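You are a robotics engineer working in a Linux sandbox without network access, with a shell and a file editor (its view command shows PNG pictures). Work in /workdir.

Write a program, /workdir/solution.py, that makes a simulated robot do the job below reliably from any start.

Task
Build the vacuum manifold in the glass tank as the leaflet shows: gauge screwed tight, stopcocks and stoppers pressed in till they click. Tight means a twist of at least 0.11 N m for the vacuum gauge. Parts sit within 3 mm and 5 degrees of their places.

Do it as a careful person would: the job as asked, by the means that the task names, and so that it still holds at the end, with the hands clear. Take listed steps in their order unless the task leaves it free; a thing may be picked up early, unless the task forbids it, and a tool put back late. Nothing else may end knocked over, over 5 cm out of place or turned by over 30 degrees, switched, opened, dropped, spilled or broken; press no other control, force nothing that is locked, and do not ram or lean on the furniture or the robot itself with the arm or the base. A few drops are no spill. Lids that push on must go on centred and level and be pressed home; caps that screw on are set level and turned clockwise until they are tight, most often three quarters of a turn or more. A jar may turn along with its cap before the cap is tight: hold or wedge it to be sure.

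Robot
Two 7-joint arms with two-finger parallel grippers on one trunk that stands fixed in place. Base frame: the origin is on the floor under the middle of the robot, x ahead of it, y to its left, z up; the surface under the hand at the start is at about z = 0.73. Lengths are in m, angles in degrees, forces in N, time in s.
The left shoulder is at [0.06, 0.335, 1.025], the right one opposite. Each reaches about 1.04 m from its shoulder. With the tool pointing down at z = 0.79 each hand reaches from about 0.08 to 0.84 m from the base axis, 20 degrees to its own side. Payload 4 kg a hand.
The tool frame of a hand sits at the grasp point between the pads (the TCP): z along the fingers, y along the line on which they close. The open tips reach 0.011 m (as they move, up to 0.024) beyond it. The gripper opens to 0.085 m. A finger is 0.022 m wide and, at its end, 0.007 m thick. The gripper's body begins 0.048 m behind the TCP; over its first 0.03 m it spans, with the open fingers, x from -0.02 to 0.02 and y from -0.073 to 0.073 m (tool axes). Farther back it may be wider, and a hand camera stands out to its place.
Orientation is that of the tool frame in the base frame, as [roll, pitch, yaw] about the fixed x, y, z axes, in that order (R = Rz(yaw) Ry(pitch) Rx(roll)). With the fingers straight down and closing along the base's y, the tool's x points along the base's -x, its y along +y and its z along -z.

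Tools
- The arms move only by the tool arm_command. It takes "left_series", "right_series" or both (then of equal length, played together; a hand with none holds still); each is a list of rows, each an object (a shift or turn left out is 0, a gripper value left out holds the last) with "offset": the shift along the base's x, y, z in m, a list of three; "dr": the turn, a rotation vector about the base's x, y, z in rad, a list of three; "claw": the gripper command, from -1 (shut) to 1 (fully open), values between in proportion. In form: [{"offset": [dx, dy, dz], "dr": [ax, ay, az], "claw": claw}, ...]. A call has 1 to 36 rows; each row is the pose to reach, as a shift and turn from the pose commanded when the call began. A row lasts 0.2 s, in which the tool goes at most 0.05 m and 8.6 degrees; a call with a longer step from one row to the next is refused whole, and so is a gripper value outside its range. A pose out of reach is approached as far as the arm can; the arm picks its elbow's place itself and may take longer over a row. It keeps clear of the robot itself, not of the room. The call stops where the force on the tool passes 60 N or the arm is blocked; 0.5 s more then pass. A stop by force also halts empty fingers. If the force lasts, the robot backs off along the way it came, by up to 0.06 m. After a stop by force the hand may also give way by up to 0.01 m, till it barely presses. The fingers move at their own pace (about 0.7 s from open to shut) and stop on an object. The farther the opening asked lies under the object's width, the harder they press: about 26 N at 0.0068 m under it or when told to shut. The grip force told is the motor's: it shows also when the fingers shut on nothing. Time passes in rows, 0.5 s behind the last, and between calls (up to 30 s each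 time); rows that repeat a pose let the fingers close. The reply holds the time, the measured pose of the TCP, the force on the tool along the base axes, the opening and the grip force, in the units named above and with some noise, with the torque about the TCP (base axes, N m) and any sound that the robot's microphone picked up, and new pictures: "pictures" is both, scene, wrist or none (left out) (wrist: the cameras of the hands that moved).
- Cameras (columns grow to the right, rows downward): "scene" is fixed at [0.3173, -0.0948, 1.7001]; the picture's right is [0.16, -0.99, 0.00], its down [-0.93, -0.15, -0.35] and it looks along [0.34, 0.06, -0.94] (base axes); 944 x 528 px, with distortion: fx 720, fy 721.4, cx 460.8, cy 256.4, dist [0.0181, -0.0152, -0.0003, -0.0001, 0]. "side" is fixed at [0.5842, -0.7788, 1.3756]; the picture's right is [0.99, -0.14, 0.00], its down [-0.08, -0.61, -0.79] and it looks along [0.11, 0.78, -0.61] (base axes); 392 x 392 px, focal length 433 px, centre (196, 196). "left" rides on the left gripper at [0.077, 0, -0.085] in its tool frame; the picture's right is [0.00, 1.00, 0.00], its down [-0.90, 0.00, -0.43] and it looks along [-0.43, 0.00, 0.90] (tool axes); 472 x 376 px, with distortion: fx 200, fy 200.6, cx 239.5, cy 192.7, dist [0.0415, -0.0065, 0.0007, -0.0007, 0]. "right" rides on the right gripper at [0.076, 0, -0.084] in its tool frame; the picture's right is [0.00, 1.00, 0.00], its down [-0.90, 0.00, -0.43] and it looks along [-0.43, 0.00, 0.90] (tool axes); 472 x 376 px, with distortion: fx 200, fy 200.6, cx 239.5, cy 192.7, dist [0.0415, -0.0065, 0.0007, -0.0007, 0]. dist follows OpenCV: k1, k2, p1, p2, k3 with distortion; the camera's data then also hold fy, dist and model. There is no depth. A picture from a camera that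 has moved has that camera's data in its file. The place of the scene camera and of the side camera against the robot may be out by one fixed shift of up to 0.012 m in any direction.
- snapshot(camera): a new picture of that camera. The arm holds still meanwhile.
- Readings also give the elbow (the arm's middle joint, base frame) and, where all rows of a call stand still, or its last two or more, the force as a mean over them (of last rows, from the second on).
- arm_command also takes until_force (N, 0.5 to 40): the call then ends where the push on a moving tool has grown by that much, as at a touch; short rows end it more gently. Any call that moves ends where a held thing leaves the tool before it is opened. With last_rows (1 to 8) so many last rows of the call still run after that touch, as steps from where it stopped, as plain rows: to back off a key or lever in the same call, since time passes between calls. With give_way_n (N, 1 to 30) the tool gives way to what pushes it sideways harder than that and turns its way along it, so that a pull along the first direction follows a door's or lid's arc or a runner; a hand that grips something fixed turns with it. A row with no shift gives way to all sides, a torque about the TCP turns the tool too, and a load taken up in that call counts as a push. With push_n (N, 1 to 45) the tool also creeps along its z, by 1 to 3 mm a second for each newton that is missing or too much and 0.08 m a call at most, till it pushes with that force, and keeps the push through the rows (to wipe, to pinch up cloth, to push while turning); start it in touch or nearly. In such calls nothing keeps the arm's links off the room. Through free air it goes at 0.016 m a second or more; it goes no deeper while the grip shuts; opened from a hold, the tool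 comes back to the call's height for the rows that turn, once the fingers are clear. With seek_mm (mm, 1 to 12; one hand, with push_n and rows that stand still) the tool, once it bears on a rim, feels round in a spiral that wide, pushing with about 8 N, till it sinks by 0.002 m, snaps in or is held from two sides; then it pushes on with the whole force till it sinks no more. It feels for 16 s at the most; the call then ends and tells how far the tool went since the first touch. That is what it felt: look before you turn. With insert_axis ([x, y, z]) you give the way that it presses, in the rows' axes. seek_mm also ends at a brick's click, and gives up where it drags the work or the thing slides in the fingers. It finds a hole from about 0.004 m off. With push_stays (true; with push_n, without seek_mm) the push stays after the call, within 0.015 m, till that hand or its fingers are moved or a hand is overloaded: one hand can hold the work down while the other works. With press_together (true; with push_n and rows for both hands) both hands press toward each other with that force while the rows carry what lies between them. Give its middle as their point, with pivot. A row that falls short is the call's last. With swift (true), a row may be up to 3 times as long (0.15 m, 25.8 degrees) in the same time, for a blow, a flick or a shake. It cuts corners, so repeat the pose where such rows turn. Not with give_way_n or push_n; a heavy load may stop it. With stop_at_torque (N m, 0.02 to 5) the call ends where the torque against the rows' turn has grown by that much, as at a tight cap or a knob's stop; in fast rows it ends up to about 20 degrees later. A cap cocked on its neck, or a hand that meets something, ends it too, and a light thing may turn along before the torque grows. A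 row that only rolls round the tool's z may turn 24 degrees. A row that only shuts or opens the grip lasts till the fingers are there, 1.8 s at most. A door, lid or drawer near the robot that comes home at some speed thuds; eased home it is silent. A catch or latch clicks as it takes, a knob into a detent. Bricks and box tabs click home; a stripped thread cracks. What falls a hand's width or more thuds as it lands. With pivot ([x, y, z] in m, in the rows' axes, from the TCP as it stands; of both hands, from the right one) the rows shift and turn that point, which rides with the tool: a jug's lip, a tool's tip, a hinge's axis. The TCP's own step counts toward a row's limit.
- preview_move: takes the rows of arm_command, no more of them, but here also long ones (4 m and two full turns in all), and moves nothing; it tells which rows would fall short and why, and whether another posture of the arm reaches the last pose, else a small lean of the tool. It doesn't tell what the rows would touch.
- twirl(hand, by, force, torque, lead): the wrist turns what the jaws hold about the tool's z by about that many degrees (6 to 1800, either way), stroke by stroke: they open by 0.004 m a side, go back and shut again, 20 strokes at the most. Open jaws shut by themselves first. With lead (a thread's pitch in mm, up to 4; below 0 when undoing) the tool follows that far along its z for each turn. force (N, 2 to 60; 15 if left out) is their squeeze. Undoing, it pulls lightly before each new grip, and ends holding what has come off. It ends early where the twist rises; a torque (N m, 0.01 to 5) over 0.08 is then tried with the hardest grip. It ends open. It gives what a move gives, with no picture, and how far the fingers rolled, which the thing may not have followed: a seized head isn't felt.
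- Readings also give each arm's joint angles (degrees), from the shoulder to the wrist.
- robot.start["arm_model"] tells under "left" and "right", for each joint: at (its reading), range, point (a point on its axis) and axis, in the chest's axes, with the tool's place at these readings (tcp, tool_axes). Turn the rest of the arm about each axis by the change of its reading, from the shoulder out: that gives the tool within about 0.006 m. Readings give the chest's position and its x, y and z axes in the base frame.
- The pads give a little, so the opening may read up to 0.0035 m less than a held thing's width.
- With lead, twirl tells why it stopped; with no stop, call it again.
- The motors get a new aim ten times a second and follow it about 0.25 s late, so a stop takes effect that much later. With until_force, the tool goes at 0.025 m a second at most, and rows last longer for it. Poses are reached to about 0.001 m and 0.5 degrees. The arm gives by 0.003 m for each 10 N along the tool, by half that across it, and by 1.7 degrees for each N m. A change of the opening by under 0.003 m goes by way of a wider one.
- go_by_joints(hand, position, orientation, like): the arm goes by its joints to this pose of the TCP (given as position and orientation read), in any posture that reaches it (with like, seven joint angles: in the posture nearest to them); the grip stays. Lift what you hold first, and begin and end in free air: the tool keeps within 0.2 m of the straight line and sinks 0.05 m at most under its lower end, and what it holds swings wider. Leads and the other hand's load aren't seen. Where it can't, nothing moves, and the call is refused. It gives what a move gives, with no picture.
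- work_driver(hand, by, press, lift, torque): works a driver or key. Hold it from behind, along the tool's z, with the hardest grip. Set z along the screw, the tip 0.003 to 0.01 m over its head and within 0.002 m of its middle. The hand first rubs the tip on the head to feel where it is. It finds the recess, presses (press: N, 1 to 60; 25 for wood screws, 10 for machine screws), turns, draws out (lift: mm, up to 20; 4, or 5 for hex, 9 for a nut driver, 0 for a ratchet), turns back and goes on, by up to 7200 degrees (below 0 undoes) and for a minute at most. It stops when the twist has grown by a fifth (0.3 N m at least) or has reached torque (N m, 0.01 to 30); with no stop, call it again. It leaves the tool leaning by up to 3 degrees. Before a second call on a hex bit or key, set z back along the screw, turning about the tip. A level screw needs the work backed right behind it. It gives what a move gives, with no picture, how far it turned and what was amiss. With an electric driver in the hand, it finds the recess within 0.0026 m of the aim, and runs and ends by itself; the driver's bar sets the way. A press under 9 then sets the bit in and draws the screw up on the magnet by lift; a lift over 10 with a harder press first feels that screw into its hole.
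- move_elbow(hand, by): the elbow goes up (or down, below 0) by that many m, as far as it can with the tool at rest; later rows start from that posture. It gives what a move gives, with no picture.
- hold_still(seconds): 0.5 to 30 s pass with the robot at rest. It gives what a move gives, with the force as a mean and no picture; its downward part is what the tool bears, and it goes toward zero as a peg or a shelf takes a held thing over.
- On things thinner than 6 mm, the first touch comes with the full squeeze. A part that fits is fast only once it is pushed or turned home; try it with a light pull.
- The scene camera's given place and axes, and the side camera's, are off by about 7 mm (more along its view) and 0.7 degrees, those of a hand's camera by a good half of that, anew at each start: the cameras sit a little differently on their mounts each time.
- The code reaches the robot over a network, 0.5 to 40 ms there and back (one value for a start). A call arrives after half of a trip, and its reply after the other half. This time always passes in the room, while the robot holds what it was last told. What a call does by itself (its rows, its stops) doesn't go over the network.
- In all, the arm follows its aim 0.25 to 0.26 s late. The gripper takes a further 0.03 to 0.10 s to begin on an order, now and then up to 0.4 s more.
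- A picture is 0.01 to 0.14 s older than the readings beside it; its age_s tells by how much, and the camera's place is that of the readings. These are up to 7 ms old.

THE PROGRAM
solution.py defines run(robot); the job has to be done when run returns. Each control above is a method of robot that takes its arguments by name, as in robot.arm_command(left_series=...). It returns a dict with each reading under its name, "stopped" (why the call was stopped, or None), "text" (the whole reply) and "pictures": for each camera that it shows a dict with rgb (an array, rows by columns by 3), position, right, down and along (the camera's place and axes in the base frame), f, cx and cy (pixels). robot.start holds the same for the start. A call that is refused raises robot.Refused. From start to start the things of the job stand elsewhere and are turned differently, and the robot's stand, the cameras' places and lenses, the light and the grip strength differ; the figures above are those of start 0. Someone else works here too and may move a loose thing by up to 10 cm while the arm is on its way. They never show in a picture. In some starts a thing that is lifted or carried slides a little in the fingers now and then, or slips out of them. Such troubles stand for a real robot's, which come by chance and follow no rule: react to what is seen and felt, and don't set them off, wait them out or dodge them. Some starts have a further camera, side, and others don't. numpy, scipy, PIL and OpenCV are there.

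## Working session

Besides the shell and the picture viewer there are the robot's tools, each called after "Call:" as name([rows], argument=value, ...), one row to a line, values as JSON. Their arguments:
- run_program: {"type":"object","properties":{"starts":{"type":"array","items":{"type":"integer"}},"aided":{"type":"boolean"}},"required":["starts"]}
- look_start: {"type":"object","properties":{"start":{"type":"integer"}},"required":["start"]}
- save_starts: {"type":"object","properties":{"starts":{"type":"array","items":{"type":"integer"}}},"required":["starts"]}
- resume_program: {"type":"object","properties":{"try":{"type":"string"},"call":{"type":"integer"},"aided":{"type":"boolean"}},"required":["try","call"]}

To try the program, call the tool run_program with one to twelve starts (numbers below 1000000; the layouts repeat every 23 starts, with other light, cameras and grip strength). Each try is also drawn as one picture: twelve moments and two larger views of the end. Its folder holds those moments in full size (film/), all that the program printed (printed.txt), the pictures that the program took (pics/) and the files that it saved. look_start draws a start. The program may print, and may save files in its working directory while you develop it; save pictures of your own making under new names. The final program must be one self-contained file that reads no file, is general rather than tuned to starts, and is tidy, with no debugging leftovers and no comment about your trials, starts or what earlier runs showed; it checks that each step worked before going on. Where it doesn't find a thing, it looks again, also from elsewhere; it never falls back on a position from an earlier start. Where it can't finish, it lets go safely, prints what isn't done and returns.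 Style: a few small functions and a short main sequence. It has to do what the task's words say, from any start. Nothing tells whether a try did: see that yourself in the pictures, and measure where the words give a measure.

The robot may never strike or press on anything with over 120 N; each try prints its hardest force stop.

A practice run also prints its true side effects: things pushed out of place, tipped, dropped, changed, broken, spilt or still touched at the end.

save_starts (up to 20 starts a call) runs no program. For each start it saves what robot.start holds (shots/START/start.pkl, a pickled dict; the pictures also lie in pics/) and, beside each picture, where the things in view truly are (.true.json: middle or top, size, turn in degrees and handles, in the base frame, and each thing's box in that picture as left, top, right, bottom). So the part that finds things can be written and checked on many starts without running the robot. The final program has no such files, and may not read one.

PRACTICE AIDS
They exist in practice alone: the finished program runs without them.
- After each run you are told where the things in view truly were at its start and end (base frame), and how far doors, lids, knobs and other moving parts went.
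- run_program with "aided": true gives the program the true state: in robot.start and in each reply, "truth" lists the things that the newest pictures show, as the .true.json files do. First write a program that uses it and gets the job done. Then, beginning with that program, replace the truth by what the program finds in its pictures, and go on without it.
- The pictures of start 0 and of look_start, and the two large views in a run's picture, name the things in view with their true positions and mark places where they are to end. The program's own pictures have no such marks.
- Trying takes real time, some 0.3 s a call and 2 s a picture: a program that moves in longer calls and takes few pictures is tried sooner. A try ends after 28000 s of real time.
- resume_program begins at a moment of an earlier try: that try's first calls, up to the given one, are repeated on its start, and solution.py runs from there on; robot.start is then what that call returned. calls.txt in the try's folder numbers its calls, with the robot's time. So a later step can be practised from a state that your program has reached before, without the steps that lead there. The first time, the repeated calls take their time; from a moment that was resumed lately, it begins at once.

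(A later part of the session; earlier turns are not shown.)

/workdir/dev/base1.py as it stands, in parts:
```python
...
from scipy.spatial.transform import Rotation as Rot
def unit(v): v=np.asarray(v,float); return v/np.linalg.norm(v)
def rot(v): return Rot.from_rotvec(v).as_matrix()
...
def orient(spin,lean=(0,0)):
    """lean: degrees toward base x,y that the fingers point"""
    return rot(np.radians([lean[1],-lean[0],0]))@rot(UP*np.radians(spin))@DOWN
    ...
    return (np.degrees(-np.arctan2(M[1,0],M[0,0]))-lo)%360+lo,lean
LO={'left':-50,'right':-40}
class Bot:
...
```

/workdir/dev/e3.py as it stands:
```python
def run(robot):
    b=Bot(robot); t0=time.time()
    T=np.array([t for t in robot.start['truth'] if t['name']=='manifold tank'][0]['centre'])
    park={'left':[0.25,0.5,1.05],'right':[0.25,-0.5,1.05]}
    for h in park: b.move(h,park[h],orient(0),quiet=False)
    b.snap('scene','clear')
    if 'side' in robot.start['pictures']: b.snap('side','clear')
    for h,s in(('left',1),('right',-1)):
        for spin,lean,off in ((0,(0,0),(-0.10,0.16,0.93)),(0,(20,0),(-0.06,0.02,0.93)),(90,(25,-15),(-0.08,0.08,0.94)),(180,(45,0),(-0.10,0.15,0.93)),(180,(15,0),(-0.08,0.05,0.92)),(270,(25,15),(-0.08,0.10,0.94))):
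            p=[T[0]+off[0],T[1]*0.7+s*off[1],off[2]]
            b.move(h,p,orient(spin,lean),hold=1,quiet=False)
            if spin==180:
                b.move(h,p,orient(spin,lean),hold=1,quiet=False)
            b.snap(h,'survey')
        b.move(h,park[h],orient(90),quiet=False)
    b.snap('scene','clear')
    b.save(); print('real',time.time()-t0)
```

Call:
run_program(starts=[0,3,7,19], aided=true)

```text
start 0: the program ran to its end; ended at 50 s after 35 calls; force stops 0; side effects: none; picture: runs/005_start0/film.png
truly, at the start (base frame, m): manifold tank middle [0.643, -0.024, 0.778], turned -98.0 degrees; collecting rack middle [0.502, 0.2, 0.77], turned -99.0 degrees; tank gasket middle [0.523, -0.017, 0.735], turned -91.0 degrees; manifold cover middle [0.526, -0.246, 0.739], turned -91.0 degrees; collecting tube middle [0.641, 0.254, 0.771], turned -90.0 degrees; orange cartridge middle [0.572, 0.192, 0.765], turned -163.0 degrees; collecting tube middle [0.641, 0.218, 0.771], turned -90.0 degrees; green cartridge middle [0.799, 0.278, 0.765], turned 44.0 degrees; collecting tube middle [0.64, 0.182, 0.771], turned -90.0 degrees; purple cartridge middle [0.743, -0.041, 0.765], turned -9.0 degrees; collecting tube middle [0.64, 0.146, 0.771], turned -90.0 degrees; yellow cartridge middle [0.746, 0.095, 0.765], turned 1.0 degrees; vacuum gauge middle [0.71, -0.398, 0.75], turned 113.0 degrees; stopcock middle [0.467, -0.216, 0.746], turned 11.0 degrees; cartridge stopper middle [0.466, -0.136, 0.739], turned 100.0 degrees; stopcock middle [0.739, -0.089, 0.746], turned 108.0 degrees
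truly, at the end (base frame, m): manifold tank middle [0.643, -0.024, 0.778], turned -98.0 degrees; collecting rack middle [0.502, 0.2, 0.77], turned -99.0 degrees; tank gasket middle [0.523, -0.017, 0.735], turned -91.0 degrees; manifold cover middle [0.526, -0.246, 0.739], turned -91.0 degrees; collecting tube middle [0.641, 0.254, 0.771], turned -90.0 degrees; orange cartridge middle [0.572, 0.192, 0.765], turned -163.0 degrees; collecting tube middle [0.641, 0.218, 0.771], turned -90.0 degrees; green cartridge middle [0.799, 0.278, 0.765], turned 44.0 degrees; collecting tube middle [0.64, 0.182, 0.771], turned -90.0 degrees; purple cartridge middle [0.743, -0.041, 0.765], turned -9.0 degrees; collecting tube middle [0.64, 0.146, 0.771], turned -90.0 degrees; yellow cartridge middle [0.746, 0.095, 0.765], turned 1.0 degrees; vacuum gauge middle [0.71, -0.398, 0.75], turned 113.0 degrees; stopcock middle [0.467, -0.216, 0.746], turned 11.0 degrees; cartridge stopper middle [0.466, -0.136, 0.739], turned 100.0 degrees; stopcock middle [0.739, -0.089, 0.746], turned 108.0 degrees
el 1.3235 F [0.1, -0.2, -0.4] 
left n 14 e [ 1.4  1.2 -0.8] [0.2 0.1 0. ] q [25.1, 35.9, -25.3, 88.3, 50.3, 61.9, -161.4] el 1.3687 F [0.5, -0.6, -0.7] 
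left n 27 e [ 0.  -0.7  0.7] [-0.1 -0.3 -0.2] q [-39.4, -6.9, 2.6, 112.1, 0.0, 74.6, 132.1] el 1.4422 F [-1.2, 0.2, -0.3] 
right n 12 e [-1.7 -2.9 -1.6] [-0.  0. -0.] q [-16.6, 49.5, -67.1, 83.4, 45.9, 77.3, 126.9] el 1.3038 F [-0.3, -0.3, -0.4] 
right n 4 e [1.  1.6 1.5] [ 0.1  0.2 -0.2] q [4.6, 47.4, -58.3, 83.0, 61.1, 65.8, 105.6] el 1.3137 F [-0.5, -0.4, 1.0] 
right n 14 e [ 2.6  2.5 -1.1] [ 4.5 -1.3 -6.5] q [0.6, 64.7, -88.8, 89.1, 89.6, 102.3, 175.6] el 1.2109 F [-0.2, -0.1, -0.3]  right hand out of reach, approached as far as the arm can: row 14 (row 14: joint 7 at its end (1 is at the shoulder); short by 0.003 m and 8.0 degrees)
right n 16 e [21.4 71.5  9. ] [ 45.7   4.3 -82.9] q [0.4, 64.6, -88.8, 89.5, 89.6, 102.3, 175.3] el 1.2137 F [-0.3, 0.0, 0.1]  right hand out of reach, approached as far as the arm can: row 1 (row 1: joint 7 at its end (1 is at the shoulder); short by 0.004 m and 6.0 degrees)
right n 16 e [21.8 70.1  8.9] [ 45.7   4.3 -82.9] q [0.2, 64.5, -88.8, 89.6, 89.6, 102.2, 175.4] el 1.2109 F [0.4, 0.2, -0.3]  right hand out of reach, approached as far as the arm can: row 1 (row 1: joint 7 at its end (1 is at the shoulder); short by 0.004 m and 6.0 degrees)
right n 15 e [  1.7 -29.8  19. ] [ 22.8 -18.5 -92.5] q [0.3, 64.5, -88.8, 89.6, 89.6, 102.2, 175.4] el 1.2109 F [0.2, -0.4, -0.4]  right hand out of reach, approached as far as the arm can: row 1 (row 1: joint 7 at its end (1 is at the shoulder); short by 0.003 m and 6.0 degrees)
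right n 15 e [  1.7 -29.8  18.9] [ 22.8 -18.5 -92.5] q [0.3, 64.5, -88.8, 89.6, 89.6, 102.2, 175.4] el 1.2109 F [0.2, -0.3, 0.9]  right hand out of reach, approached as far as the arm can: row 1 (row 1: joint 7 at its end (1 is at the shoulder); short by 0.002 m and 6.0 degrees)
right n 28 e [ 1.7 20.2 -1.1] [-76.7  -1.9 161.2] q [0.3, 64.5, -88.8, 89.6, 89.6, 102.2, 175.4] el 1.2109 F [0.5, -0.1, 0.1]  right hand out of reach, approached as far as the arm can: row 1 (row 1: joint 7 at its end (1 is at the shoulder); short by 0.001 m and 7.0 degrees)
right n 14 e [147.7 189.6 -52.6] [ -5.8 -12.   -3.8] q [-35.3, 68.4, -128.0, 116.4, 63.9, 117.3, 175.5] el 1.1847 F [0.5, 0.3, -0.4]  right hand out of reach, approached as far as the arm can: row 8 (row 8: joint 6, 7 at its end (1 is at the shoulder); short by 0.021 m and 1.0 degrees)
real 53.14071583747864

start 3: the program ran to its end; ended at 49 s after 35 calls; force stops 0; side effects: none; picture: runs/005_start3/film.png
truly, at the start (base frame, m): manifold tank middle [0.662, 0.069, 0.778], turned -52.0 degrees; collecting rack middle [0.403, 0.112, 0.77], turned 82.0 degrees; tank gasket middle [0.566, -0.011, 0.735], turned -39.0 degrees; manifold cover middle [0.718, -0.194, 0.739], turned -45.0 degrees; collecting tube middle [0.462, 0.245, 0.771], turned -46.0 degrees; orange cartridge middle [0.529, 0.337, 0.765], turned 175.0 degrees; collecting tube middle [0.487, 0.219, 0.771], turned -46.0 degrees; green cartridge middle [0.46, 0.326, 0.765], turned -144.0 degrees; collecting tube middle [0.512, 0.193, 0.771], turned -46.0 degrees; purple cartridge middle [0.595, 0.39, 0.765], turned 104.0 degrees; collecting tube middle [0.537, 0.167, 0.771], turned -46.0 degrees; yellow cartridge middle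 [0.669, 0.19, 0.765], turned 122.0 degrees; vacuum gauge middle [0.816, -0.183, 0.75], turned -136.0 degrees; stopcock middle [0.855, 0.02, 0.746], turned -153.0 degrees; cartridge stopper middle [0.542, -0.14, 0.739], turned 7.0 degrees; stopcock middle [0.51, -0.087, 0.746], turned -155.0 degrees
truly, at the end (base frame, m): manifold tank middle [0.662, 0.069, 0.778], turned -52.0 degrees; collecting rack middle [0.403, 0.112, 0.77], turned 82.0 degrees; tank gasket middle [0.566, -0.011, 0.735], turned -39.0 degrees; manifold cover middle [0.718, -0.194, 0.739], turned -45.0 degrees; collecting tube middle [0.462, 0.245, 0.771], turned -46.0 degrees; orange cartridge middle [0.529, 0.337, 0.765], turned 175.0 degrees; collecting tube middle [0.487, 0.219, 0.771], turned -46.0 degrees; green cartridge middle [0.46, 0.326, 0.765], turned -144.0 degrees; collecting tube middle [0.512, 0.193, 0.771], turned -46.0 degrees; purple cartridge middle [0.595, 0.39, 0.765], turned 104.0 degrees; collecting tube middle [0.537, 0.167, 0.771], turned -46.0 degrees; yellow cartridge middle [0.669, 0.19, 0.765], turned 122.0 degrees; vacuum gauge middle [0.816, -0.183, 0.75], turned -136.0 degrees; stopcock middle [0.855, 0.02, 0.746], turned -153.0 degrees; cartridge stopper middle [0.542, -0.14, 0.739], turned 7.0 degrees; stopcock middle [0.51, -0.087, 0.746], turned -155.0 degrees
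 -30.4] el 1.3789 F [0.4, 0.3, -0.6] 
left n 14 e [ 1.   1.6 -1.4] [-0.  -0.2 -0.1] q [60.5, 34.8, 42.9, 95.8, 2.2, 40.5, -118.1] el 1.3706 F [0.2, 0.0, -1.2] 
left n 27 e [-0.4 -0.7  0.8] [-0.4 -0.2  0.1] q [39.6, -22.4, 58.8, 113.2, 18.9, 79.3, 103.5] el 1.4171 F [0.1, -0.7, 0.2] 
right n 13 e [ 0.4 -1.3 -1.9] [0. 0. 0.] q [-4.8, 51.6, -61.3, 73.5, 44.3, 79.5, 126.0] el 1.2892 F [0.8, -0.5, -0.1] 
right n 4 e [-0.8 -0.2  1.2] [0.1 0.  0.2] q [14.8, 51.1, -53.2, 71.1, 59.4, 68.9, 108.3] el 1.2952 F [0.6, 0.0, 0.3] 
right n 14 e [ 1.1  7.5 -3.8] [ 6.8 -2.2 -9.6] q [10.7, 64.5, -82.1, 76.6, 89.2, 99.4, 175.2] el 1.2138 F [-0.6, -0.2, -0.4]  right hand out of reach, approached as far as the arm can: row 13 (row 13: joint 7 at its end (1 is at the shoulder); short by 0.004 m and 5.0 degrees)
right n 16 e [21.5 76.6  6.4] [ 48.7   4.  -85.5] q [10.6, 64.5, -82.0, 76.8, 89.2, 99.3, 175.2] el 1.2133 F [0.6, -0.2, 0.2]  right hand out of reach, approached as far as the arm can: row 1 (row 1: joint 7 at its end (1 is at the shoulder); short by 0.004 m and 6.0 degrees)
right n 16 e [22.1 74.5  6.4] [ 48.7   4.  -85.5] q [10.3, 64.4, -82.0, 77.1, 89.1, 99.2, 175.2] el 1.2128 F [-0.3, 0.3, -0.1]  right hand out of reach, approached as far as the arm can: row 1 (row 1: joint 7 at its end (1 is at the shoulder); short by 0.004 m and 6.0 degrees)
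right n 15 e [  2.  -25.4  16.4] [ 25.  -18.2 -95.8] q [10.3, 64.4, -82.0, 77.0, 89.1, 99.2, 175.2] el 1.21 F [0.0, -0.4, 0.2]  right hand out of reach, approached as far as the arm can: row 1 (row 1: joint 7 at its end (1 is at the shoulder); short by 0.002 m and 7.0 degrees)
right n 15 e [  2.  -25.4  16.3] [ 25.  -18.2 -95.8] q [10.3, 64.4, -82.0, 77.0, 89.1, 99.2, 175.2] el 1.21 F [0.7, 0.6, -0.8]  right hand out of reach, approached as far as the arm can: row 1 (row 1: joint 7 at its end (1 is at the shoulder); short by 0.002 m and 7.0 degrees)
right n 28 e [ 2.  24.6 -3.7] [-76.5  -3.  157.2] q [10.3, 64.4, -82.0, 77.0, 89.1, 99.2, 175.2] el 1.21 F [0.0, -0.4, 0.2]  right hand out of reach, approached as far as the arm can: row 1 (row 1: joint 7 at its end (1 is at the shoulder); short by 0.001 m and 7.0 degrees)
right n 15 e [126.9 178.2 -43. ] [ -4.6 -10.   -4.3] q [-38.5, 67.6, -131.0, 116.6, 59.3, 117.3, 175.3] el 1.1902 F [0.4, -1.0, -0.1]  right hand out of reach, approached as far as the arm can: row 10 (row 10: joint 6, 7 at its end (1 is at the shoulder); short by 0.027 m and 2.0 degrees)
real 57.629104137420654

start 7: the program ran to its end; ended at 50 s after 35 calls; force stops 0; side effects: none; picture: runs/005_start7/film.png
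truly, at the start (base frame, m): manifold tank middle [0.695, 0.036, 0.778], turned 97.0 degrees; collecting rack middle [0.538, 0.23, 0.77], turned -94.0 degrees; tank gasket middle [0.52, 0.027, 0.735], turned -90.0 degrees; manifold cover middle [0.52, -0.195, 0.739], turned -90.0 degrees; collecting tube middle [0.669, 0.299, 0.771], turned -89.0 degrees; orange cartridge middle [0.598, 0.267, 0.765], turned -76.0 degrees; collecting tube middle [0.67, 0.263, 0.771], turned -89.0 degrees; green cartridge middle [0.594, 0.319, 0.765], turned 53.0 degrees; collecting tube middle [0.67, 0.227, 0.771], turned -89.0 degrees; purple cartridge middle [0.604, 0.156, 0.765], turned -3.0 degrees; collecting tube middle [0.671, 0.191, 0.771], turned -89.0 degrees; yellow cartridge middle [0.439, 0.16, 0.765], turned -6.0 degrees; vacuum gauge middle [0.578, 0.002, 0.749], turned 90.0 degrees; stopcock middle [0.583, -0.21, 0.746], turned 21.0 degrees; cartridge stopper middle [0.516, -0.088, 0.739], turned -179.0 degrees; stopcock middle [0.45, 0.008, 0.746], turned -127.0 degrees
truly, at the end (base frame, m): manifold tank middle [0.695, 0.036, 0.778], turned 97.0 degrees; collecting rack middle [0.538, 0.23, 0.77], turned -94.0 degrees; tank gasket middle [0.52, 0.027, 0.735], turned -90.0 degrees; manifold cover middle [0.52, -0.195, 0.739], turned -90.0 degrees; collecting tube middle [0.669, 0.299, 0.771], turned -89.0 degrees; orange cartridge middle [0.598, 0.267, 0.765], turned -76.0 degrees; collecting tube middle [0.67, 0.263, 0.771], turned -89.0 degrees; green cartridge middle [0.594, 0.319, 0.765], turned 53.0 degrees; collecting tube middle [0.67, 0.227, 0.771], turned -89.0 degrees; purple cartridge middle [0.604, 0.156, 0.765], turned -3.0 degrees; collecting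 tube middle [0.671, 0.191, 0.771], turned -89.0 degrees; yellow cartridge middle [0.439, 0.16, 0.765], turned -6.0 degrees; vacuum gauge middle [0.578, 0.002, 0.749], turned 90.0 degrees; stopcock middle [0.583, -0.21, 0.746], turned 21.0 degrees; cartridge stopper middle [0.516, -0.088, 0.739], turned -179.0 degrees; stopcock middle [0.45, 0.008, 0.746], turned -127.0 degrees
581 F [-0.5, -1.0, -0.8] 
left n 14 e [ 0.   0.4 -0.6] [-0.   0.3 -0. ] q [49.3, 36.3, 26.3, 86.3, 13.5, 46.4, -127.5] el 1.3615 F [0.0, -0.3, -0.6] 
left n 27 e [ 0.9  0.1 -0.4] [-0.1 -0.1  0. ] q [4.1, -10.0, 39.1, 112.9, 6.3, 75.0, 122.9] el 1.4386 F [-0.2, -0.3, -0.8] 
right n 13 e [-0.6  0.3  0. ] [-0. -0.  0.] q [-6.0, 54.0, -61.6, 67.8, 45.9, 82.3, 130.8] el 1.2776 F [0.0, 0.2, 0.2] 
right n 4 e [ 0.9 -0.4 -0.4] [ 0.1  0.1 -0.2] q [11.9, 53.3, -54.2, 67.3, 60.2, 69.6, 113.0] el 1.2835 F [0.4, -1.1, 0.0] 
right n 14 e [ 3.8 10.8 -2.5] [ 10.1  -2.8 -15.1] q [8.2, 61.6, -75.8, 73.1, 84.7, 92.4, 175.4] el 1.2312 F [0.6, 0.0, -0.4]  right hand out of reach, approached as far as the arm can: row 12 (row 12: joint 7 at its end (1 is at the shoulder); short by 0.003 m and 5.0 degrees)
right n 17 e [23.7 79.9  7.7] [ 52.6   4.2 -90.2] q [7.1, 67.3, -86.1, 73.5, 93.1, 99.9, 175.4] el 1.1951 F [0.5, 0.1, 0.1]  right hand out of reach, approached as far as the arm can: row 1 (row 1: joint 7 at its end (1 is at the shoulder); short by 0.004 m and 6.0 degrees)
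right n 17 e [23.8 77.8  7.6] [ 52.6   4.1 -90.2] q [6.9, 67.3, -86.1, 73.7, 93.1, 99.9, 175.4] el 1.1935 F [-0.4, -0.4, -0.7]  right hand out of reach, approached as far as the arm can: row 1 (row 1: joint 7 at its end (1 is at the shoulder); short by 0.004 m and 6.0 degrees)
right n 16 e [  3.7 -22.   17.7] [  27.6  -17.1 -101.2] q [6.9, 67.3, -86.1, 73.7, 93.1, 99.9, 175.4] el 1.1935 F [0.3, 0.1, 0.2]  right hand out of reach, approached as far as the arm can: row 1 (row 1: joint 7 at its end (1 is at the shoulder); short by 0.002 m and 7.0 degrees)
right n 16 e [  3.7 -22.   17.6] [  27.6  -17.1 -101.2] q [6.9, 67.3, -86.1, 73.7, 93.1, 99.9, 175.4] el 1.1935 F [0.0, -1.6, -0.5]  right hand out of reach, approached as far as the arm can: row 1 (row 1: joint 7 at its end (1 is at the shoulder); short by 0.002 m and 7.0 degrees)
right n 29 e [ 2.7 27.9 -2.6] [-75.5  -4.8 151.6] q [6.7, 65.0, -82.5, 74.9, 90.4, 96.6, 174.9] el 1.2071 F [0.2, 0.4, -0.1]  right hand out of reach, approached as far as the arm can: row 1 (row 1: joint 7 at its end (1 is at the shoulder); short by 0.002 m and 6.0 degrees)
right n 15 e [146.3 181.9 -46.4] [ -4.3 -10.2  -6.7] q [-37.4, 68.7, -129.0, 114.4, 62.5, 117.5, 175.3] el 1.1818 F [0.6, 0.5, 0.7]  right hand out of reach, approached as far as the arm can: row 10 (row 10: joint 6, 7 at its end (1 is at the shoulder); short by 0.041 m and 2.0 degrees)
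real 55.907487869262695

start 19: the program ran to its end; ended at 47 s after 35 calls; force stops 0; side effects: none; picture: runs/005_start19/film.png
truly, at the start (base frame, m): manifold tank middle [0.655, 0.027, 0.778], turned -90.0 degrees; collecting rack middle [0.508, 0.235, 0.77], turned -176.0 degrees; tank gasket middle [0.546, 0.034, 0.735], turned -86.0 degrees; manifold cover middle [0.516, -0.194, 0.739], turned -89.0 degrees; collecting tube middle [0.652, 0.306, 0.771], turned -90.0 degrees; orange cartridge middle [0.828, 0.281, 0.765], turned 22.0 degrees; collecting tube middle [0.652, 0.27, 0.771], turned -90.0 degrees; green cartridge middle [0.776, 0.33, 0.765], turned 91.0 degrees; collecting tube middle [0.652, 0.234, 0.771], turned -90.0 degrees; purple cartridge middle [0.741, 0.132, 0.739], turned -167.0 degrees; collecting tube middle [0.652, 0.198, 0.771], turned -90.0 degrees; yellow cartridge middle [0.751, 0.076, 0.765], turned -98.0 degrees; vacuum gauge middle [0.557, -0.01, 0.75], turned -102.0 degrees; stopcock middle [0.731, -0.018, 0.746], turned -80.0 degrees; cartridge stopper middle [0.583, -0.162, 0.739], turned 20.0 degrees; stopcock middle [0.71, 0.118, 0.74], turned -76.0 degrees
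truly, at the end (base frame, m): manifold tank middle [0.655, 0.027, 0.778], turned -90.0 degrees; collecting rack middle [0.508, 0.235, 0.77], turned -176.0 degrees; tank gasket middle [0.546, 0.034, 0.735], turned -86.0 degrees; manifold cover middle [0.516, -0.194, 0.739], turned -89.0 degrees; collecting tube middle [0.652, 0.306, 0.771], turned -90.0 degrees; orange cartridge middle [0.828, 0.281, 0.765], turned 22.0 degrees; collecting tube middle [0.652, 0.27, 0.771], turned -90.0 degrees; green cartridge middle [0.776, 0.33, 0.765], turned 91.0 degrees; collecting tube middle [0.652, 0.234, 0.771], turned -90.0 degrees; purple cartridge middle [0.741, 0.132, 0.739], turned -167.0 degrees; collecting tube middle [0.652, 0.198, 0.771], turned -90.0 degrees; yellow cartridge middle [0.751, 0.076, 0.765], turned -98.0 degrees; vacuum gauge middle [0.557, -0.01, 0.75], turned -102.0 degrees; stopcock middle [0.731, -0.018, 0.746], turned -80.0 degrees; cartridge stopper middle [0.583, -0.162, 0.739], turned 20.0 degrees; stopcock middle [0.71, 0.118, 0.74], turned -76.0 degrees
 1.3727 F [0.1, 0.1, 0.0] 
left n 14 e [-0.  -0.8 -0.4] [-0.2  0.1  0. ] q [57.3, 33.8, 32.5, 92.7, 11.4, 44.4, -128.9] el 1.3722 F [0.7, 0.2, -0.2] 
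left n 27 e [ 0.6 -0.3  1.1] [-0.2 -0.2  0.1] q [26.2, -15.7, 53.7, 113.0, 12.7, 76.7, 113.3] el 1.4327 F [-0.2, 0.3, -0.9] 
right n 13 e [-2.   0.5  2.4] [-0.  0. -0.] q [-9.4, 49.8, -62.9, 77.6, 43.9, 78.4, 126.8] el 1.3007 F [0.1, 0.4, 0.0] 
right n 4 e [ 0.9 -0.1 -1.1] [ 0.1 -0.  -0.1] q [10.6, 49.1, -54.1, 76.7, 59.5, 66.5, 107.3] el 1.3032 F [-0.2, 0.4, 0.3] 
right n 14 e [ 2.6  2.4 -0.2] [ 5.6 -1.8 -8.7] q [5.9, 64.6, -85.6, 82.1, 89.8, 101.3, 175.4] el 1.2115 F [-1.0, 0.2, -0.3]  right hand out of reach, approached as far as the arm can: row 13 (row 13: joint 7 at its end (1 is at the shoulder); short by 0.002 m and 4.0 degrees)
right n 16 e [22.5 70.9  9.9] [ 47.3   3.9 -84.7] q [5.6, 64.6, -85.6, 82.4, 89.7, 101.2, 175.3] el 1.2124 F [-0.1, -0.1, 0.1]  right hand out of reach, approached as far as the arm can: row 1 (row 1: joint 7 at its end (1 is at the shoulder); short by 0.004 m and 6.0 degrees)
right n 16 e [23.3 70.1 10.1] [ 47.3   3.8 -84.8] q [5.5, 64.6, -85.6, 82.3, 89.7, 101.1, 175.4] el 1.2125 F [0.0, 0.3, -0.6]  right hand out of reach, approached as far as the arm can: row 1 (row 1: joint 7 at its end (1 is at the shoulder); short by 0.004 m and 6.0 degrees)
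right n 15 e [  3.2 -29.8  20.1] [ 23.9 -18.5 -94.7] q [5.5, 64.6, -85.6, 82.4, 89.7, 101.1, 175.4] el 1.2125 F [0.2, -0.9, -0.8]  right hand out of reach, approached as far as the arm can: row 1 (row 1: joint 7 at its end (1 is at the shoulder); short by 0.003 m and 7.0 degrees)
right n 15 e [  3.3 -29.8  20.1] [ 23.9 -18.5 -94.7] q [5.5, 64.6, -85.6, 82.4, 89.7, 101.1, 175.4] el 1.2125 F [1.1, 0.1, 0.0]  right hand out of reach, approached as far as the arm can: row 1 (row 1: joint 7 at its end (1 is at the shoulder); short by 0.002 m and 7.0 degrees)
right n 28 e [ 3.3 20.2  0.1] [-76.5  -2.1 158.7] q [5.5, 64.6, -85.6, 82.4, 89.7, 101.1, 175.4] el 1.2125 F [-0.3, 0.2, -0.4]  right hand out of reach, approached as far as the arm can: row 1 (row 1: joint 7 at its end (1 is at the shoulder); short by 0.001 m and 7.0 degrees)
right n 14 e [134.  180.9 -46.2] [ -4.9 -10.6  -4.4] q [-37.7, 67.9, -130.0, 116.5, 60.8, 117.3, 175.4] el 1.1899 F [-0.3, 0.6, -0.3]  right hand out of reach, approached as far as the arm can: row 9 (row 9: joint 6, 7 at its end (1 is at the shoulder); short by 0.031 m and 2.0 degrees)
real 51.799360275268555
```

```bash
cd /workdir; head -12 runs/005_start7/printed.txt | cut -c1-160; sed -i "s/LO={'left':-50,'right':-40}/LO={'left':-60,'right':-300}/; s/^def unit/import builtins\n_log=open('log.txt','w')\ndef print(*a): builtins.print(*a,file=_log,flush=True)\ndef unit/" dev/base1.py
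cd dev; python3 - <<'E'
s=open('e3.py').read()
s=s.replace("(90,(25,-15)","(90,(25,-15)").replace("orient(spin,lean)","orient(s*spin,(lean[0],s*lean[1]))").replace("orient(90)","orient(s*90)")
open('e3.py','w').write(s)
E
cat base1.py e3.py > ../solution.py
```

```text
left n 11 e [ 0.8 -0.2  0.3] [-0.1 -0.2  0.1] q [-108.2, 44.7, -121.2, 110.6, 37.2, 95.0, 161.7] el 1.3267 F [0.3, 0.0, 0.1] 
right n 11 e [-0.6  0.3  0.9] [-0. -0.  0.] q [-109.7, 43.3, -120.4, 110.5, 36.3, 94.0, 163.7] el 1.3353 F [0.3, 0.3, -0.3] 
left n 13 e [-0.6  0.9 -0.6] [ 0.1  0.1 -0. ] q [-13.2, 53.5, -64.1, 71.7, 46.9, 81.7, 133.5] el 1.2789 F [0.9, -0.8, 0.5] 
left n 4 e [-0.1 -0.2 -0.3] [-0.1 -0.1 -0.2] q [4.0, 51.1, -57.2, 75.0, 61.4, 66.8, 113.2] el 1.2929 F [-0.1, 0.3, -0.2] 
left n 14 e [0.5 0.2 1.4] [-0.1  0.1  0.1] q [-12.1, 37.3, -49.2, 96.9, 46.1, 33.4, 32.4] el 1.3635 F [-0.5, -0.9, -0.3] 
left n 15 e [ 0.2 -0.6 -0.9] [-0.1 -0.1  0.1] q [64.2, 32.3, 53.3, 122.4, 49.0, -10.0, -77.3] el 1.3775 F [0.0, -0.7, 0.5] 
left n 1 e [-0.3  0.   0.3] [ 0.  -0.1  0.1] q [64.2, 32.0, 53.3, 122.4, 49.2, -9.7, -77.2] el 1.3799 F [-0.2, -0.6, -0.2] 
left n 4 e [0.1 0.6 0.3] [-0.2  0.3 -0.3] q [22.0, 38.3, -10.2, 78.1, 16.9, 52.1, -38.1] el 1.3558 F [0.5, 0.2, 0.2] 
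left n 1 e [ 0.  -0.3  0.4] [-0.1 -0.2  0.2] q [22.6, 38.1, -9.7, 78.6, 17.2, 51.5, -39.1] el 1.3581 F [-0.5, -1.0, -0.8] 
left n 14 e [ 0.   0.4 -0.6] [-0.   0.3 -0. ] q [49.3, 36.3, 26.3, 86.3, 13.5, 46.4, -127.5] el 1.3615 F [0.0, -0.3, -0.6] 
left n 27 e [ 0.9  0.1 -0.4] [-0.1 -0.1  0. ] q [4.1, -10.0, 39.1, 112.9, 6.3, 75.0, 122.9] el 1.4386 F [-0.2, -0.3, -0.8] 
right n 13 e [-0.6  0.3  0. ] [-0. -0.  0.] q [-6.0, 54.0, -61.6, 67.8, 45.9, 82.3, 130.8] el 1.2776 F [0.0, 0.2, 0.2] 
```

Call:
run_program(starts=[0,3,4,5,7,14,18,19,22], aided=true)

```text
start 0: the program ran to its end; ended at 62 s after 35 calls; force stops 0; side effects: none; picture: runs/006_start0/film.png
truly, at the start (base frame, m): manifold tank middle [0.643, -0.024, 0.778], turned -98.0 degrees; collecting rack middle [0.502, 0.2, 0.77], turned -99.0 degrees; tank gasket middle [0.523, -0.017, 0.735], turned -91.0 degrees; manifold cover middle [0.526, -0.246, 0.739], turned -91.0 degrees; collecting tube middle [0.641, 0.254, 0.771], turned -90.0 degrees; orange cartridge middle [0.572, 0.192, 0.765], turned -163.0 degrees; collecting tube middle [0.641, 0.218, 0.771], turned -90.0 degrees; green cartridge middle [0.799, 0.278, 0.765], turned 44.0 degrees; collecting tube middle [0.64, 0.182, 0.771], turned -90.0 degrees; purple cartridge middle [0.743, -0.041, 0.765], turned -9.0 degrees; collecting tube middle [0.64, 0.146, 0.771], turned -90.0 degrees; yellow cartridge middle [0.746, 0.095, 0.765], turned 1.0 degrees; vacuum gauge middle [0.71, -0.398, 0.75], turned 113.0 degrees; stopcock middle [0.467, -0.216, 0.746], turned 11.0 degrees; cartridge stopper middle [0.466, -0.136, 0.739], turned 100.0 degrees; stopcock middle [0.739, -0.089, 0.746], turned 108.0 degrees
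truly, at the end (base frame, m): manifold tank middle [0.643, -0.024, 0.778], turned -98.0 degrees; collecting rack middle [0.502, 0.2, 0.77], turned -99.0 degrees; tank gasket middle [0.523, -0.017, 0.735], turned -91.0 degrees; manifold cover middle [0.526, -0.246, 0.739], turned -91.0 degrees; collecting tube middle [0.641, 0.254, 0.771], turned -90.0 degrees; orange cartridge middle [0.572, 0.192, 0.765], turned -163.0 degrees; collecting tube middle [0.641, 0.218, 0.771], turned -90.0 degrees; green cartridge middle [0.799, 0.278, 0.765], turned 44.0 degrees; collecting tube middle [0.64, 0.182, 0.771], turned -90.0 degrees; purple cartridge middle [0.743, -0.041, 0.765], turned -9.0 degrees; collecting tube middle [0.64, 0.146, 0.771], turned -90.0 degrees; yellow cartridge middle [0.746, 0.095, 0.765], turned 1.0 degrees; vacuum gauge middle [0.71, -0.398, 0.75], turned 113.0 degrees; stopcock middle [0.467, -0.216, 0.746], turned 11.0 degrees; cartridge stopper middle [0.466, -0.136, 0.739], turned 100.0 degrees; stopcock middle [0.739, -0.089, 0.746], turned 108.0 degrees

start 3: the program ran to its end; ended at 59 s after 35 calls; force stops 0; side effects: none; picture: runs/006_start3/film.png
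truly, at the start (base frame, m): manifold tank middle [0.662, 0.069, 0.778], turned -52.0 degrees; collecting rack middle [0.403, 0.112, 0.77], turned 82.0 degrees; tank gasket middle [0.566, -0.011, 0.735], turned -39.0 degrees; manifold cover middle [0.718, -0.194, 0.739], turned -45.0 degrees; collecting tube middle [0.462, 0.245, 0.771], turned -46.0 degrees; orange cartridge middle [0.529, 0.337, 0.765], turned 175.0 degrees; collecting tube middle [0.487, 0.219, 0.771], turned -46.0 degrees; green cartridge middle [0.46, 0.326, 0.765], turned -144.0 degrees; collecting tube middle [0.512, 0.193, 0.771], turned -46.0 degrees; purple cartridge middle [0.595, 0.39, 0.765], turned 104.0 degrees; collecting tube middle [0.537, 0.167, 0.771], turned -46.0 degrees; yellow cartridge middle [0.669, 0.19, 0.765], turned 122.0 degrees; vacuum gauge middle [0.816, -0.183, 0.75], turned -136.0 degrees; stopcock middle [0.855, 0.02, 0.746], turned -153.0 degrees; cartridge stopper middle [0.542, -0.14, 0.739], turned 7.0 degrees; stopcock middle [0.51, -0.087, 0.746], turned -155.0 degrees
truly, at the end (base frame, m): manifold tank middle [0.662, 0.069, 0.778], turned -52.0 degrees; collecting rack middle [0.403, 0.112, 0.77], turned 82.0 degrees; tank gasket middle [0.566, -0.011, 0.735], turned -39.0 degrees; manifold cover middle [0.718, -0.194, 0.739], turned -45.0 degrees; collecting tube middle [0.462, 0.245, 0.771], turned -46.0 degrees; orange cartridge middle [0.529, 0.337, 0.765], turned 175.0 degrees; collecting tube middle [0.487, 0.219, 0.771], turned -46.0 degrees; green cartridge middle [0.46, 0.326, 0.765], turned -144.0 degrees; collecting tube middle [0.512, 0.193, 0.771], turned -46.0 degrees; purple cartridge middle [0.595, 0.39, 0.765], turned 104.0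 degrees; collecting tube middle [0.537, 0.167, 0.771], turned -46.0 degrees; yellow cartridge middle [0.669, 0.19, 0.765], turned 122.0 degrees; vacuum gauge middle [0.816, -0.183, 0.75], turned -136.0 degrees; stopcock middle [0.855, 0.02, 0.746], turned -153.0 degrees; cartridge stopper middle [0.542, -0.14, 0.739], turned 7.0 degrees; stopcock middle [0.51, -0.087, 0.746], turned -155.0 degrees

start 4: the program ran to its end; ended at 49 s after 35 calls; force stops 0; side effects: none; picture: runs/006_start4/film.png
truly, at the start (base frame, m): manifold tank middle [0.703, 0.084, 0.778], turned -91.0 degrees; collecting rack middle [0.559, 0.297, 0.77], turned -78.0 degrees; tank gasket middle [0.558, 0.093, 0.735], turned -94.0 degrees; manifold cover middle [0.57, -0.145, 0.739], turned -90.0 degrees; collecting tube middle [0.729, 0.353, 0.771], turned -99.0 degrees; orange cartridge middle [0.927, 0.336, 0.765], turned 146.0 degrees; collecting tube middle [0.723, 0.317, 0.771], turned -99.0 degrees; green cartridge middle [0.472, 0.308, 0.765], turned 40.0 degrees; collecting tube middle [0.718, 0.282, 0.771], turned -99.0 degrees; purple cartridge middle [0.628, 0.324, 0.765], turned -61.0 degrees; collecting tube middle [0.712, 0.246, 0.771], turned -99.0 degrees; yellow cartridge middle [0.623, 0.119, 0.765], turned -99.0 degrees; vacuum gauge middle [0.64, -0.141, 0.746], turned -80.0 degrees; stopcock middle [0.794, -0.004, 0.746], turned -46.0 degrees; cartridge stopper middle [0.617, 0.039, 0.739], turned 43.0 degrees; stopcock middle [0.513, -0.22, 0.746], turned 28.0 degrees
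truly, at the end (base frame, m): manifold tank middle [0.703, 0.084, 0.778], turned -91.0 degrees; collecting rack middle [0.559, 0.297, 0.77], turned -78.0 degrees; tank gasket middle [0.558, 0.093, 0.735], turned -94.0 degrees; manifold cover middle [0.57, -0.145, 0.739], turned -90.0 degrees; collecting tube middle [0.729, 0.353, 0.771], turned -99.0 degrees; orange cartridge middle [0.927, 0.336, 0.765], turned 146.0 degrees; collecting tube middle [0.723, 0.317, 0.771], turned -99.0 degrees; green cartridge middle [0.472, 0.308, 0.765], turned 40.0 degrees; collecting tube middle [0.718, 0.282, 0.771], turned -99.0 degrees; purple cartridge middle [0.628, 0.324, 0.765], turned -61.0 degrees; collecting tube middle [0.712, 0.246, 0.771], turned -99.0 degrees; yellow cartridge middle [0.623, 0.119, 0.765], turned -99.0 degrees; vacuum gauge middle [0.64, -0.141, 0.746], turned -80.0 degrees; stopcock middle [0.794, -0.004, 0.746], turned -46.0 degrees; cartridge stopper middle [0.617, 0.039, 0.739], turned 43.0 degrees; stopcock middle [0.513, -0.22, 0.746], turned 28.0 degrees

start 5: the program ran to its end; ended at 47 s after 35 calls; force stops 0; side effects: none; picture: runs/006_start5/film.png
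truly, at the start (base frame, m): manifold tank middle [0.705, 0.027, 0.778], turned -90.0 degrees; collecting rack middle [0.563, 0.248, 0.77], turned 75.0 degrees; tank gasket middle [0.554, 0.025, 0.735], turned -94.0 degrees; manifold cover middle [0.584, -0.183, 0.739], turned -90.0 degrees; collecting tube middle [0.723, 0.284, 0.771], turned -91.0 degrees; orange cartridge middle [0.644, 0.293, 0.765], turned 46.0 degrees; collecting tube middle [0.723, 0.248, 0.771], turned -91.0 degrees; green cartridge middle [0.809, 0.113, 0.765], turned 28.0 degrees; collecting tube middle [0.722, 0.212, 0.771], turned -91.0 degrees; purple cartridge middle [0.8, -0.062, 0.765], turned -9.0 degrees; collecting tube middle [0.722, 0.176, 0.771], turned -91.0 degrees; yellow cartridge middle [0.796, 0.362, 0.738], turned -5.0 degrees; vacuum gauge middle [0.605, -0.016, 0.75], turned 41.0 degrees; stopcock middle [0.69, -0.177, 0.753], turned -179.0 degrees; cartridge stopper middle [0.797, 0.047, 0.739], turned 137.0 degrees; stopcock middle [0.867, -0.245, 0.746], turned 57.0 degrees
truly, at the end (base frame, m): manifold tank middle [0.705, 0.027, 0.778], turned -90.0 degrees; collecting rack middle [0.563, 0.248, 0.77], turned 75.0 degrees; tank gasket middle [0.554, 0.025, 0.735], turned -94.0 degrees; manifold cover middle [0.584, -0.183, 0.739], turned -90.0 degrees; collecting tube middle [0.723, 0.284, 0.771], turned -91.0 degrees; orange cartridge middle [0.644, 0.293, 0.765], turned 46.0 degrees; collecting tube middle [0.723, 0.248, 0.771], turned -91.0 degrees; green cartridge middle [0.809, 0.113, 0.765], turned 28.0 degrees; collecting tube middle [0.722, 0.212, 0.771], turned -91.0 degrees; purple cartridge middle [0.8, -0.062, 0.765], turned -9.0 degrees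; collecting tube middle [0.722, 0.176, 0.771], turned -91.0 degrees; yellow cartridge middle [0.796, 0.362, 0.738], turned -5.0 degrees; vacuum gauge middle [0.605, -0.016, 0.75], turned 41.0 degrees; stopcock middle [0.69, -0.177, 0.753], turned -179.0 degrees; cartridge stopper middle [0.797, 0.047, 0.739], turned 137.0 degrees; stopcock middle [0.867, -0.245, 0.746], turned 57.0 degrees

start 7: the program ran to its end; ended at 63 s after 35 calls; force stops 0; side effects: none; picture: runs/006_start7/film.png
truly, at the start (base frame, m): manifold tank middle [0.695, 0.036, 0.778], turned 97.0 degrees; collecting rack middle [0.538, 0.23, 0.77], turned -94.0 degrees; tank gasket middle [0.52, 0.027, 0.735], turned -90.0 degrees; manifold cover middle [0.52, -0.195, 0.739], turned -90.0 degrees; collecting tube middle [0.669, 0.299, 0.771], turned -89.0 degrees; orange cartridge middle [0.598, 0.267, 0.765], turned -76.0 degrees; collecting tube middle [0.67, 0.263, 0.771], turned -89.0 degrees; green cartridge middle [0.594, 0.319, 0.765], turned 53.0 degrees; collecting tube middle [0.67, 0.227, 0.771], turned -89.0 degrees; purple cartridge middle [0.604, 0.156, 0.765], turned -3.0 degrees; collecting tube middle [0.671, 0.191, 0.771], turned -89.0 degrees; yellow cartridge middle [0.439, 0.16, 0.765], turned -6.0 degrees; vacuum gauge middle [0.578, 0.002, 0.749], turned 90.0 degrees; stopcock middle [0.583, -0.21, 0.746], turned 21.0 degrees; cartridge stopper middle [0.516, -0.088, 0.739], turned -179.0 degrees; stopcock middle [0.45, 0.008, 0.746], turned -127.0 degrees
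truly, at the end (base frame, m): manifold tank middle [0.695, 0.036, 0.778], turned 97.0 degrees; collecting rack middle [0.538, 0.23, 0.77], turned -94.0 degrees; tank gasket middle [0.52, 0.027, 0.735], turned -90.0 degrees; manifold cover middle [0.52, -0.195, 0.739], turned -90.0 degrees; collecting tube middle [0.669, 0.299, 0.771], turned -89.0 degrees; orange cartridge middle [0.598, 0.267, 0.765], turned -76.0 degrees; collecting tube middle [0.67, 0.263, 0.771], turned -89.0 degrees; green cartridge middle [0.594, 0.319, 0.765], turned 53.0 degrees; collecting tube middle [0.67, 0.227, 0.771], turned -89.0 degrees; purple cartridge middle [0.604, 0.156, 0.765], turned -3.0 degrees; collecting tube middle [0.671, 0.191, 0.771], turned -89.0 degrees; yellow cartridge middle [0.439, 0.16, 0.765], turned -6.0 degrees; vacuum gauge middle [0.578, 0.002, 0.749], turned 90.0 degrees; stopcock middle [0.583, -0.21, 0.746], turned 21.0 degrees; cartridge stopper middle [0.516, -0.088, 0.739], turned -179.0 degrees; stopcock middle [0.45, 0.008, 0.746], turned -127.0 degrees

start 14: the program ran to its end; ended at 58 s after 35 calls; force stops 0; side effects: none; picture: runs/006_start14/film.png
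truly, at the start (base frame, m): manifold tank middle [0.656, -0.022, 0.778], turned -90.0 degrees; collecting rack middle [0.488, 0.203, 0.77], turned -86.0 degrees; tank gasket middle [0.52, -0.023, 0.735], turned -90.0 degrees; manifold cover middle [0.543, -0.305, 0.739], turned -114.0 degrees; collecting tube middle [0.668, 0.239, 0.771], turned -91.0 degrees; orange cartridge middle [0.604, 0.136, 0.765], turned 143.0 degrees; collecting tube middle [0.667, 0.203, 0.771], turned -91.0 degrees; green cartridge middle [0.561, 0.127, 0.765], turned -36.0 degrees; collecting tube middle [0.666, 0.167, 0.771], turned -91.0 degrees; purple cartridge middle [0.752, 0.006, 0.765], turned 99.0 degrees; collecting tube middle [0.665, 0.131, 0.771], turned -91.0 degrees; yellow cartridge middle [0.576, 0.031, 0.765], turned -145.0 degrees; vacuum gauge middle [0.803, -0.318, 0.75], turned -107.0 degrees; stopcock middle [0.78, -0.265, 0.746], turned 28.0 degrees; cartridge stopper middle [0.46, -0.133, 0.739], turned 64.0 degrees; stopcock middle [0.765, -0.214, 0.736], turned 66.0 degrees
truly, at the end (base frame, m): manifold tank middle [0.656, -0.022, 0.778], turned -90.0 degrees; collecting rack middle [0.488, 0.203, 0.77], turned -86.0 degrees; tank gasket middle [0.52, -0.023, 0.735], turned -90.0 degrees; manifold cover middle [0.543, -0.305, 0.739], turned -114.0 degrees; collecting tube middle [0.668, 0.239, 0.771], turned -91.0 degrees; orange cartridge middle [0.604, 0.136, 0.765], turned 143.0 degrees; collecting tube middle [0.667, 0.203, 0.771], turned -91.0 degrees; green cartridge middle [0.561, 0.127, 0.765], turned -36.0 degrees; collecting tube middle [0.666, 0.167, 0.771], turned -91.0 degrees; purple cartridge middle [0.752, 0.006, 0.765], turned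 99.0 degrees; collecting tube middle [0.665, 0.131, 0.771], turned -91.0 degrees; yellow cartridge middle [0.576, 0.031, 0.765], turned -145.0 degrees; vacuum gauge middle [0.803, -0.318, 0.75], turned -107.0 degrees; stopcock middle [0.78, -0.265, 0.746], turned 28.0 degrees; cartridge stopper middle [0.46, -0.133, 0.739], turned 64.0 degrees; stopcock middle [0.765, -0.214, 0.736], turned 66.0 degrees

start 18: the program ran to its end; ended at 60 s after 35 calls; force stops 0; side effects: none; picture: runs/006_start18/film.png
truly, at the start (base frame, m): manifold tank middle [0.667, 0.011, 0.778], turned -90.0 degrees; collecting rack middle [0.519, 0.235, 0.77], turned -106.0 degrees; tank gasket middle [0.511, 0.035, 0.735], turned -90.0 degrees; manifold cover middle [0.495, -0.238, 0.739], turned -110.0 degrees; collecting tube middle [0.644, 0.27, 0.771], turned -71.0 degrees; orange cartridge middle [0.723, 0.361, 0.765], turned 91.0 degrees; collecting tube middle [0.655, 0.236, 0.771], turned -71.0 degrees; green cartridge middle [0.434, 0.215, 0.765], turned -116.0 degrees; collecting tube middle [0.667, 0.202, 0.771], turned -71.0 degrees; purple cartridge middle [0.84, 0.329, 0.765], turned -73.0 degrees; collecting tube middle [0.679, 0.168, 0.771], turned -71.0 degrees; yellow cartridge middle [0.547, 0.353, 0.765], turned 107.0 degrees; vacuum gauge middle [0.736, -0.285, 0.75], turned 3.0 degrees; stopcock middle [0.487, -0.103, 0.746], turned -62.0 degrees; cartridge stopper middle [0.598, -0.239, 0.739], turned 178.0 degrees; stopcock middle [0.451, -0.013, 0.746], turned -99.0 degrees
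truly, at the end (base frame, m): manifold tank middle [0.667, 0.011, 0.778], turned -90.0 degrees; collecting rack middle [0.519, 0.235, 0.77], turned -106.0 degrees; tank gasket middle [0.511, 0.035, 0.735], turned -90.0 degrees; manifold cover middle [0.495, -0.238, 0.739], turned -110.0 degrees; collecting tube middle [0.644, 0.27, 0.771], turned -71.0 degrees; orange cartridge middle [0.723, 0.361, 0.765], turned 91.0 degrees; collecting tube middle [0.655, 0.236, 0.771], turned -71.0 degrees; green cartridge middle [0.434, 0.215, 0.765], turned -116.0 degrees; collecting tube middle [0.667, 0.202, 0.771], turned -71.0 degrees; purple cartridge middle [0.84, 0.329, 0.765], turned -73.0 degrees; collecting tube middle [0.679, 0.168, 0.771], turned -71.0 degrees; yellow cartridge middle [0.547, 0.353, 0.765], turned 107.0 degrees; vacuum gauge middle [0.736, -0.285, 0.75], turned 3.0 degrees; stopcock middle [0.487, -0.103, 0.746], turned -62.0 degrees; cartridge stopper middle [0.598, -0.239, 0.739], turned 178.0 degrees; stopcock middle [0.451, -0.013, 0.746], turned -99.0 degrees

start 19: the program ran to its end; ended at 58 s after 35 calls; force stops 0; side effects: none; picture: runs/006_start19/film.png
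truly, at the start (base frame, m): manifold tank middle [0.655, 0.027, 0.778], turned -90.0 degrees; collecting rack middle [0.508, 0.235, 0.77], turned -176.0 degrees; tank gasket middle [0.546, 0.034, 0.735], turned -86.0 degrees; manifold cover middle [0.516, -0.194, 0.739], turned -89.0 degrees; collecting tube middle [0.652, 0.306, 0.771], turned -90.0 degrees; orange cartridge middle [0.828, 0.281, 0.765], turned 22.0 degrees; collecting tube middle [0.652, 0.27, 0.771], turned -90.0 degrees; green cartridge middle [0.776, 0.33, 0.765], turned 91.0 degrees; collecting tube middle [0.652, 0.234, 0.771], turned -90.0 degrees; purple cartridge middle [0.741, 0.132, 0.739], turned -167.0 degrees; collecting tube middle [0.652, 0.198, 0.771], turned -90.0 degrees; yellow cartridge middle [0.751, 0.076, 0.765], turned -98.0 degrees; vacuum gauge middle [0.557, -0.01, 0.75], turned -102.0 degrees; stopcock middle [0.731, -0.018, 0.746], turned -80.0 degrees; cartridge stopper middle [0.583, -0.162, 0.739], turned 20.0 degrees; stopcock middle [0.71, 0.118, 0.74], turned -76.0 degrees
truly, at the end (base frame, m): manifold tank middle [0.655, 0.027, 0.778], turned -90.0 degrees; collecting rack middle [0.508, 0.235, 0.77], turned -176.0 degrees; tank gasket middle [0.546, 0.034, 0.735], turned -86.0 degrees; manifold cover middle [0.516, -0.194, 0.739], turned -89.0 degrees; collecting tube middle [0.652, 0.306, 0.771], turned -90.0 degrees; orange cartridge middle [0.828, 0.281, 0.765], turned 22.0 degrees; collecting tube middle [0.652, 0.27, 0.771], turned -90.0 degrees; green cartridge middle [0.776, 0.33, 0.765], turned 91.0 degrees; collecting tube middle [0.652, 0.234, 0.771], turned -90.0 degrees; purple cartridge middle [0.741, 0.132, 0.739], turned -167.0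 degrees; collecting tube middle [0.652, 0.198, 0.771], turned -90.0 degrees; yellow cartridge middle [0.751, 0.076, 0.765], turned -98.0 degrees; vacuum gauge middle [0.557, -0.01, 0.75], turned -102.0 degrees; stopcock middle [0.731, -0.018, 0.746], turned -80.0 degrees; cartridge stopper middle [0.583, -0.162, 0.739], turned 20.0 degrees; stopcock middle [0.71, 0.118, 0.74], turned -76.0 degrees

start 22: the program ran to its end; ended at 61 s after 35 calls; force stops 0; side effects: none; picture: runs/006_start22/film.png
truly, at the start (base frame, m): manifold tank middle [0.653, -0.037, 0.778], turned -57.0 degrees; collecting rack middle [0.386, 0.046, 0.77], turned 153.0 degrees; tank gasket middle [0.561, -0.108, 0.735], turned -45.0 degrees; manifold cover middle [0.718, -0.265, 0.739], turned -45.0 degrees; collecting tube middle [0.457, 0.182, 0.771], turned -45.0 degrees; orange cartridge middle [0.488, 0.06, 0.765], turned -77.0 degrees; collecting tube middle [0.482, 0.157, 0.771], turned -45.0 degrees; green cartridge middle [0.545, 0.298, 0.765], turned -145.0 degrees; collecting tube middle [0.508, 0.132, 0.771], turned -45.0 degrees; purple cartridge middle [0.62, 0.179, 0.765], turned 77.0 degrees; collecting tube middle [0.533, 0.106, 0.771], turned -45.0 degrees; yellow cartridge middle [0.432, -0.093, 0.765], turned -107.0 degrees; vacuum gauge middle [0.584, -0.209, 0.75], turned 114.0 degrees; stopcock middle [0.789, -0.007, 0.746], turned -112.0 degrees; cartridge stopper middle [0.733, -0.196, 0.739], turned 30.0 degrees; stopcock middle [0.477, -0.115, 0.746], turned -120.0 degrees
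truly, at the end (base frame, m): manifold tank middle [0.653, -0.037, 0.778], turned -57.0 degrees; collecting rack middle [0.386, 0.046, 0.77], turned 153.0 degrees; tank gasket middle [0.561, -0.108, 0.735], turned -45.0 degrees; manifold cover middle [0.718, -0.265, 0.739], turned -45.0 degrees; collecting tube middle [0.457, 0.182, 0.771], turned -45.0 degrees; orange cartridge middle [0.488, 0.06, 0.765], turned -77.0 degrees; collecting tube middle [0.482, 0.157, 0.771], turned -45.0 degrees; green cartridge middle [0.545, 0.298, 0.765], turned -145.0 degrees; collecting tube middle [0.508, 0.132, 0.771], turned -45.0 degrees; purple cartridge middle [0.62, 0.179, 0.765], turned 77.0 degrees; collecting tube middle [0.533, 0.106, 0.771], turned -45.0 degrees; yellow cartridge middle [0.432, -0.093, 0.765], turned -107.0 degrees; vacuum gauge middle [0.584, -0.209, 0.75], turned 114.0 degrees; stopcock middle [0.789, -0.007, 0.746], turned -112.0 degrees; cartridge stopper middle [0.733, -0.196, 0.739], turned 30.0 degrees; stopcock middle [0.477, -0.115, 0.746], turned -120.0 degrees
```

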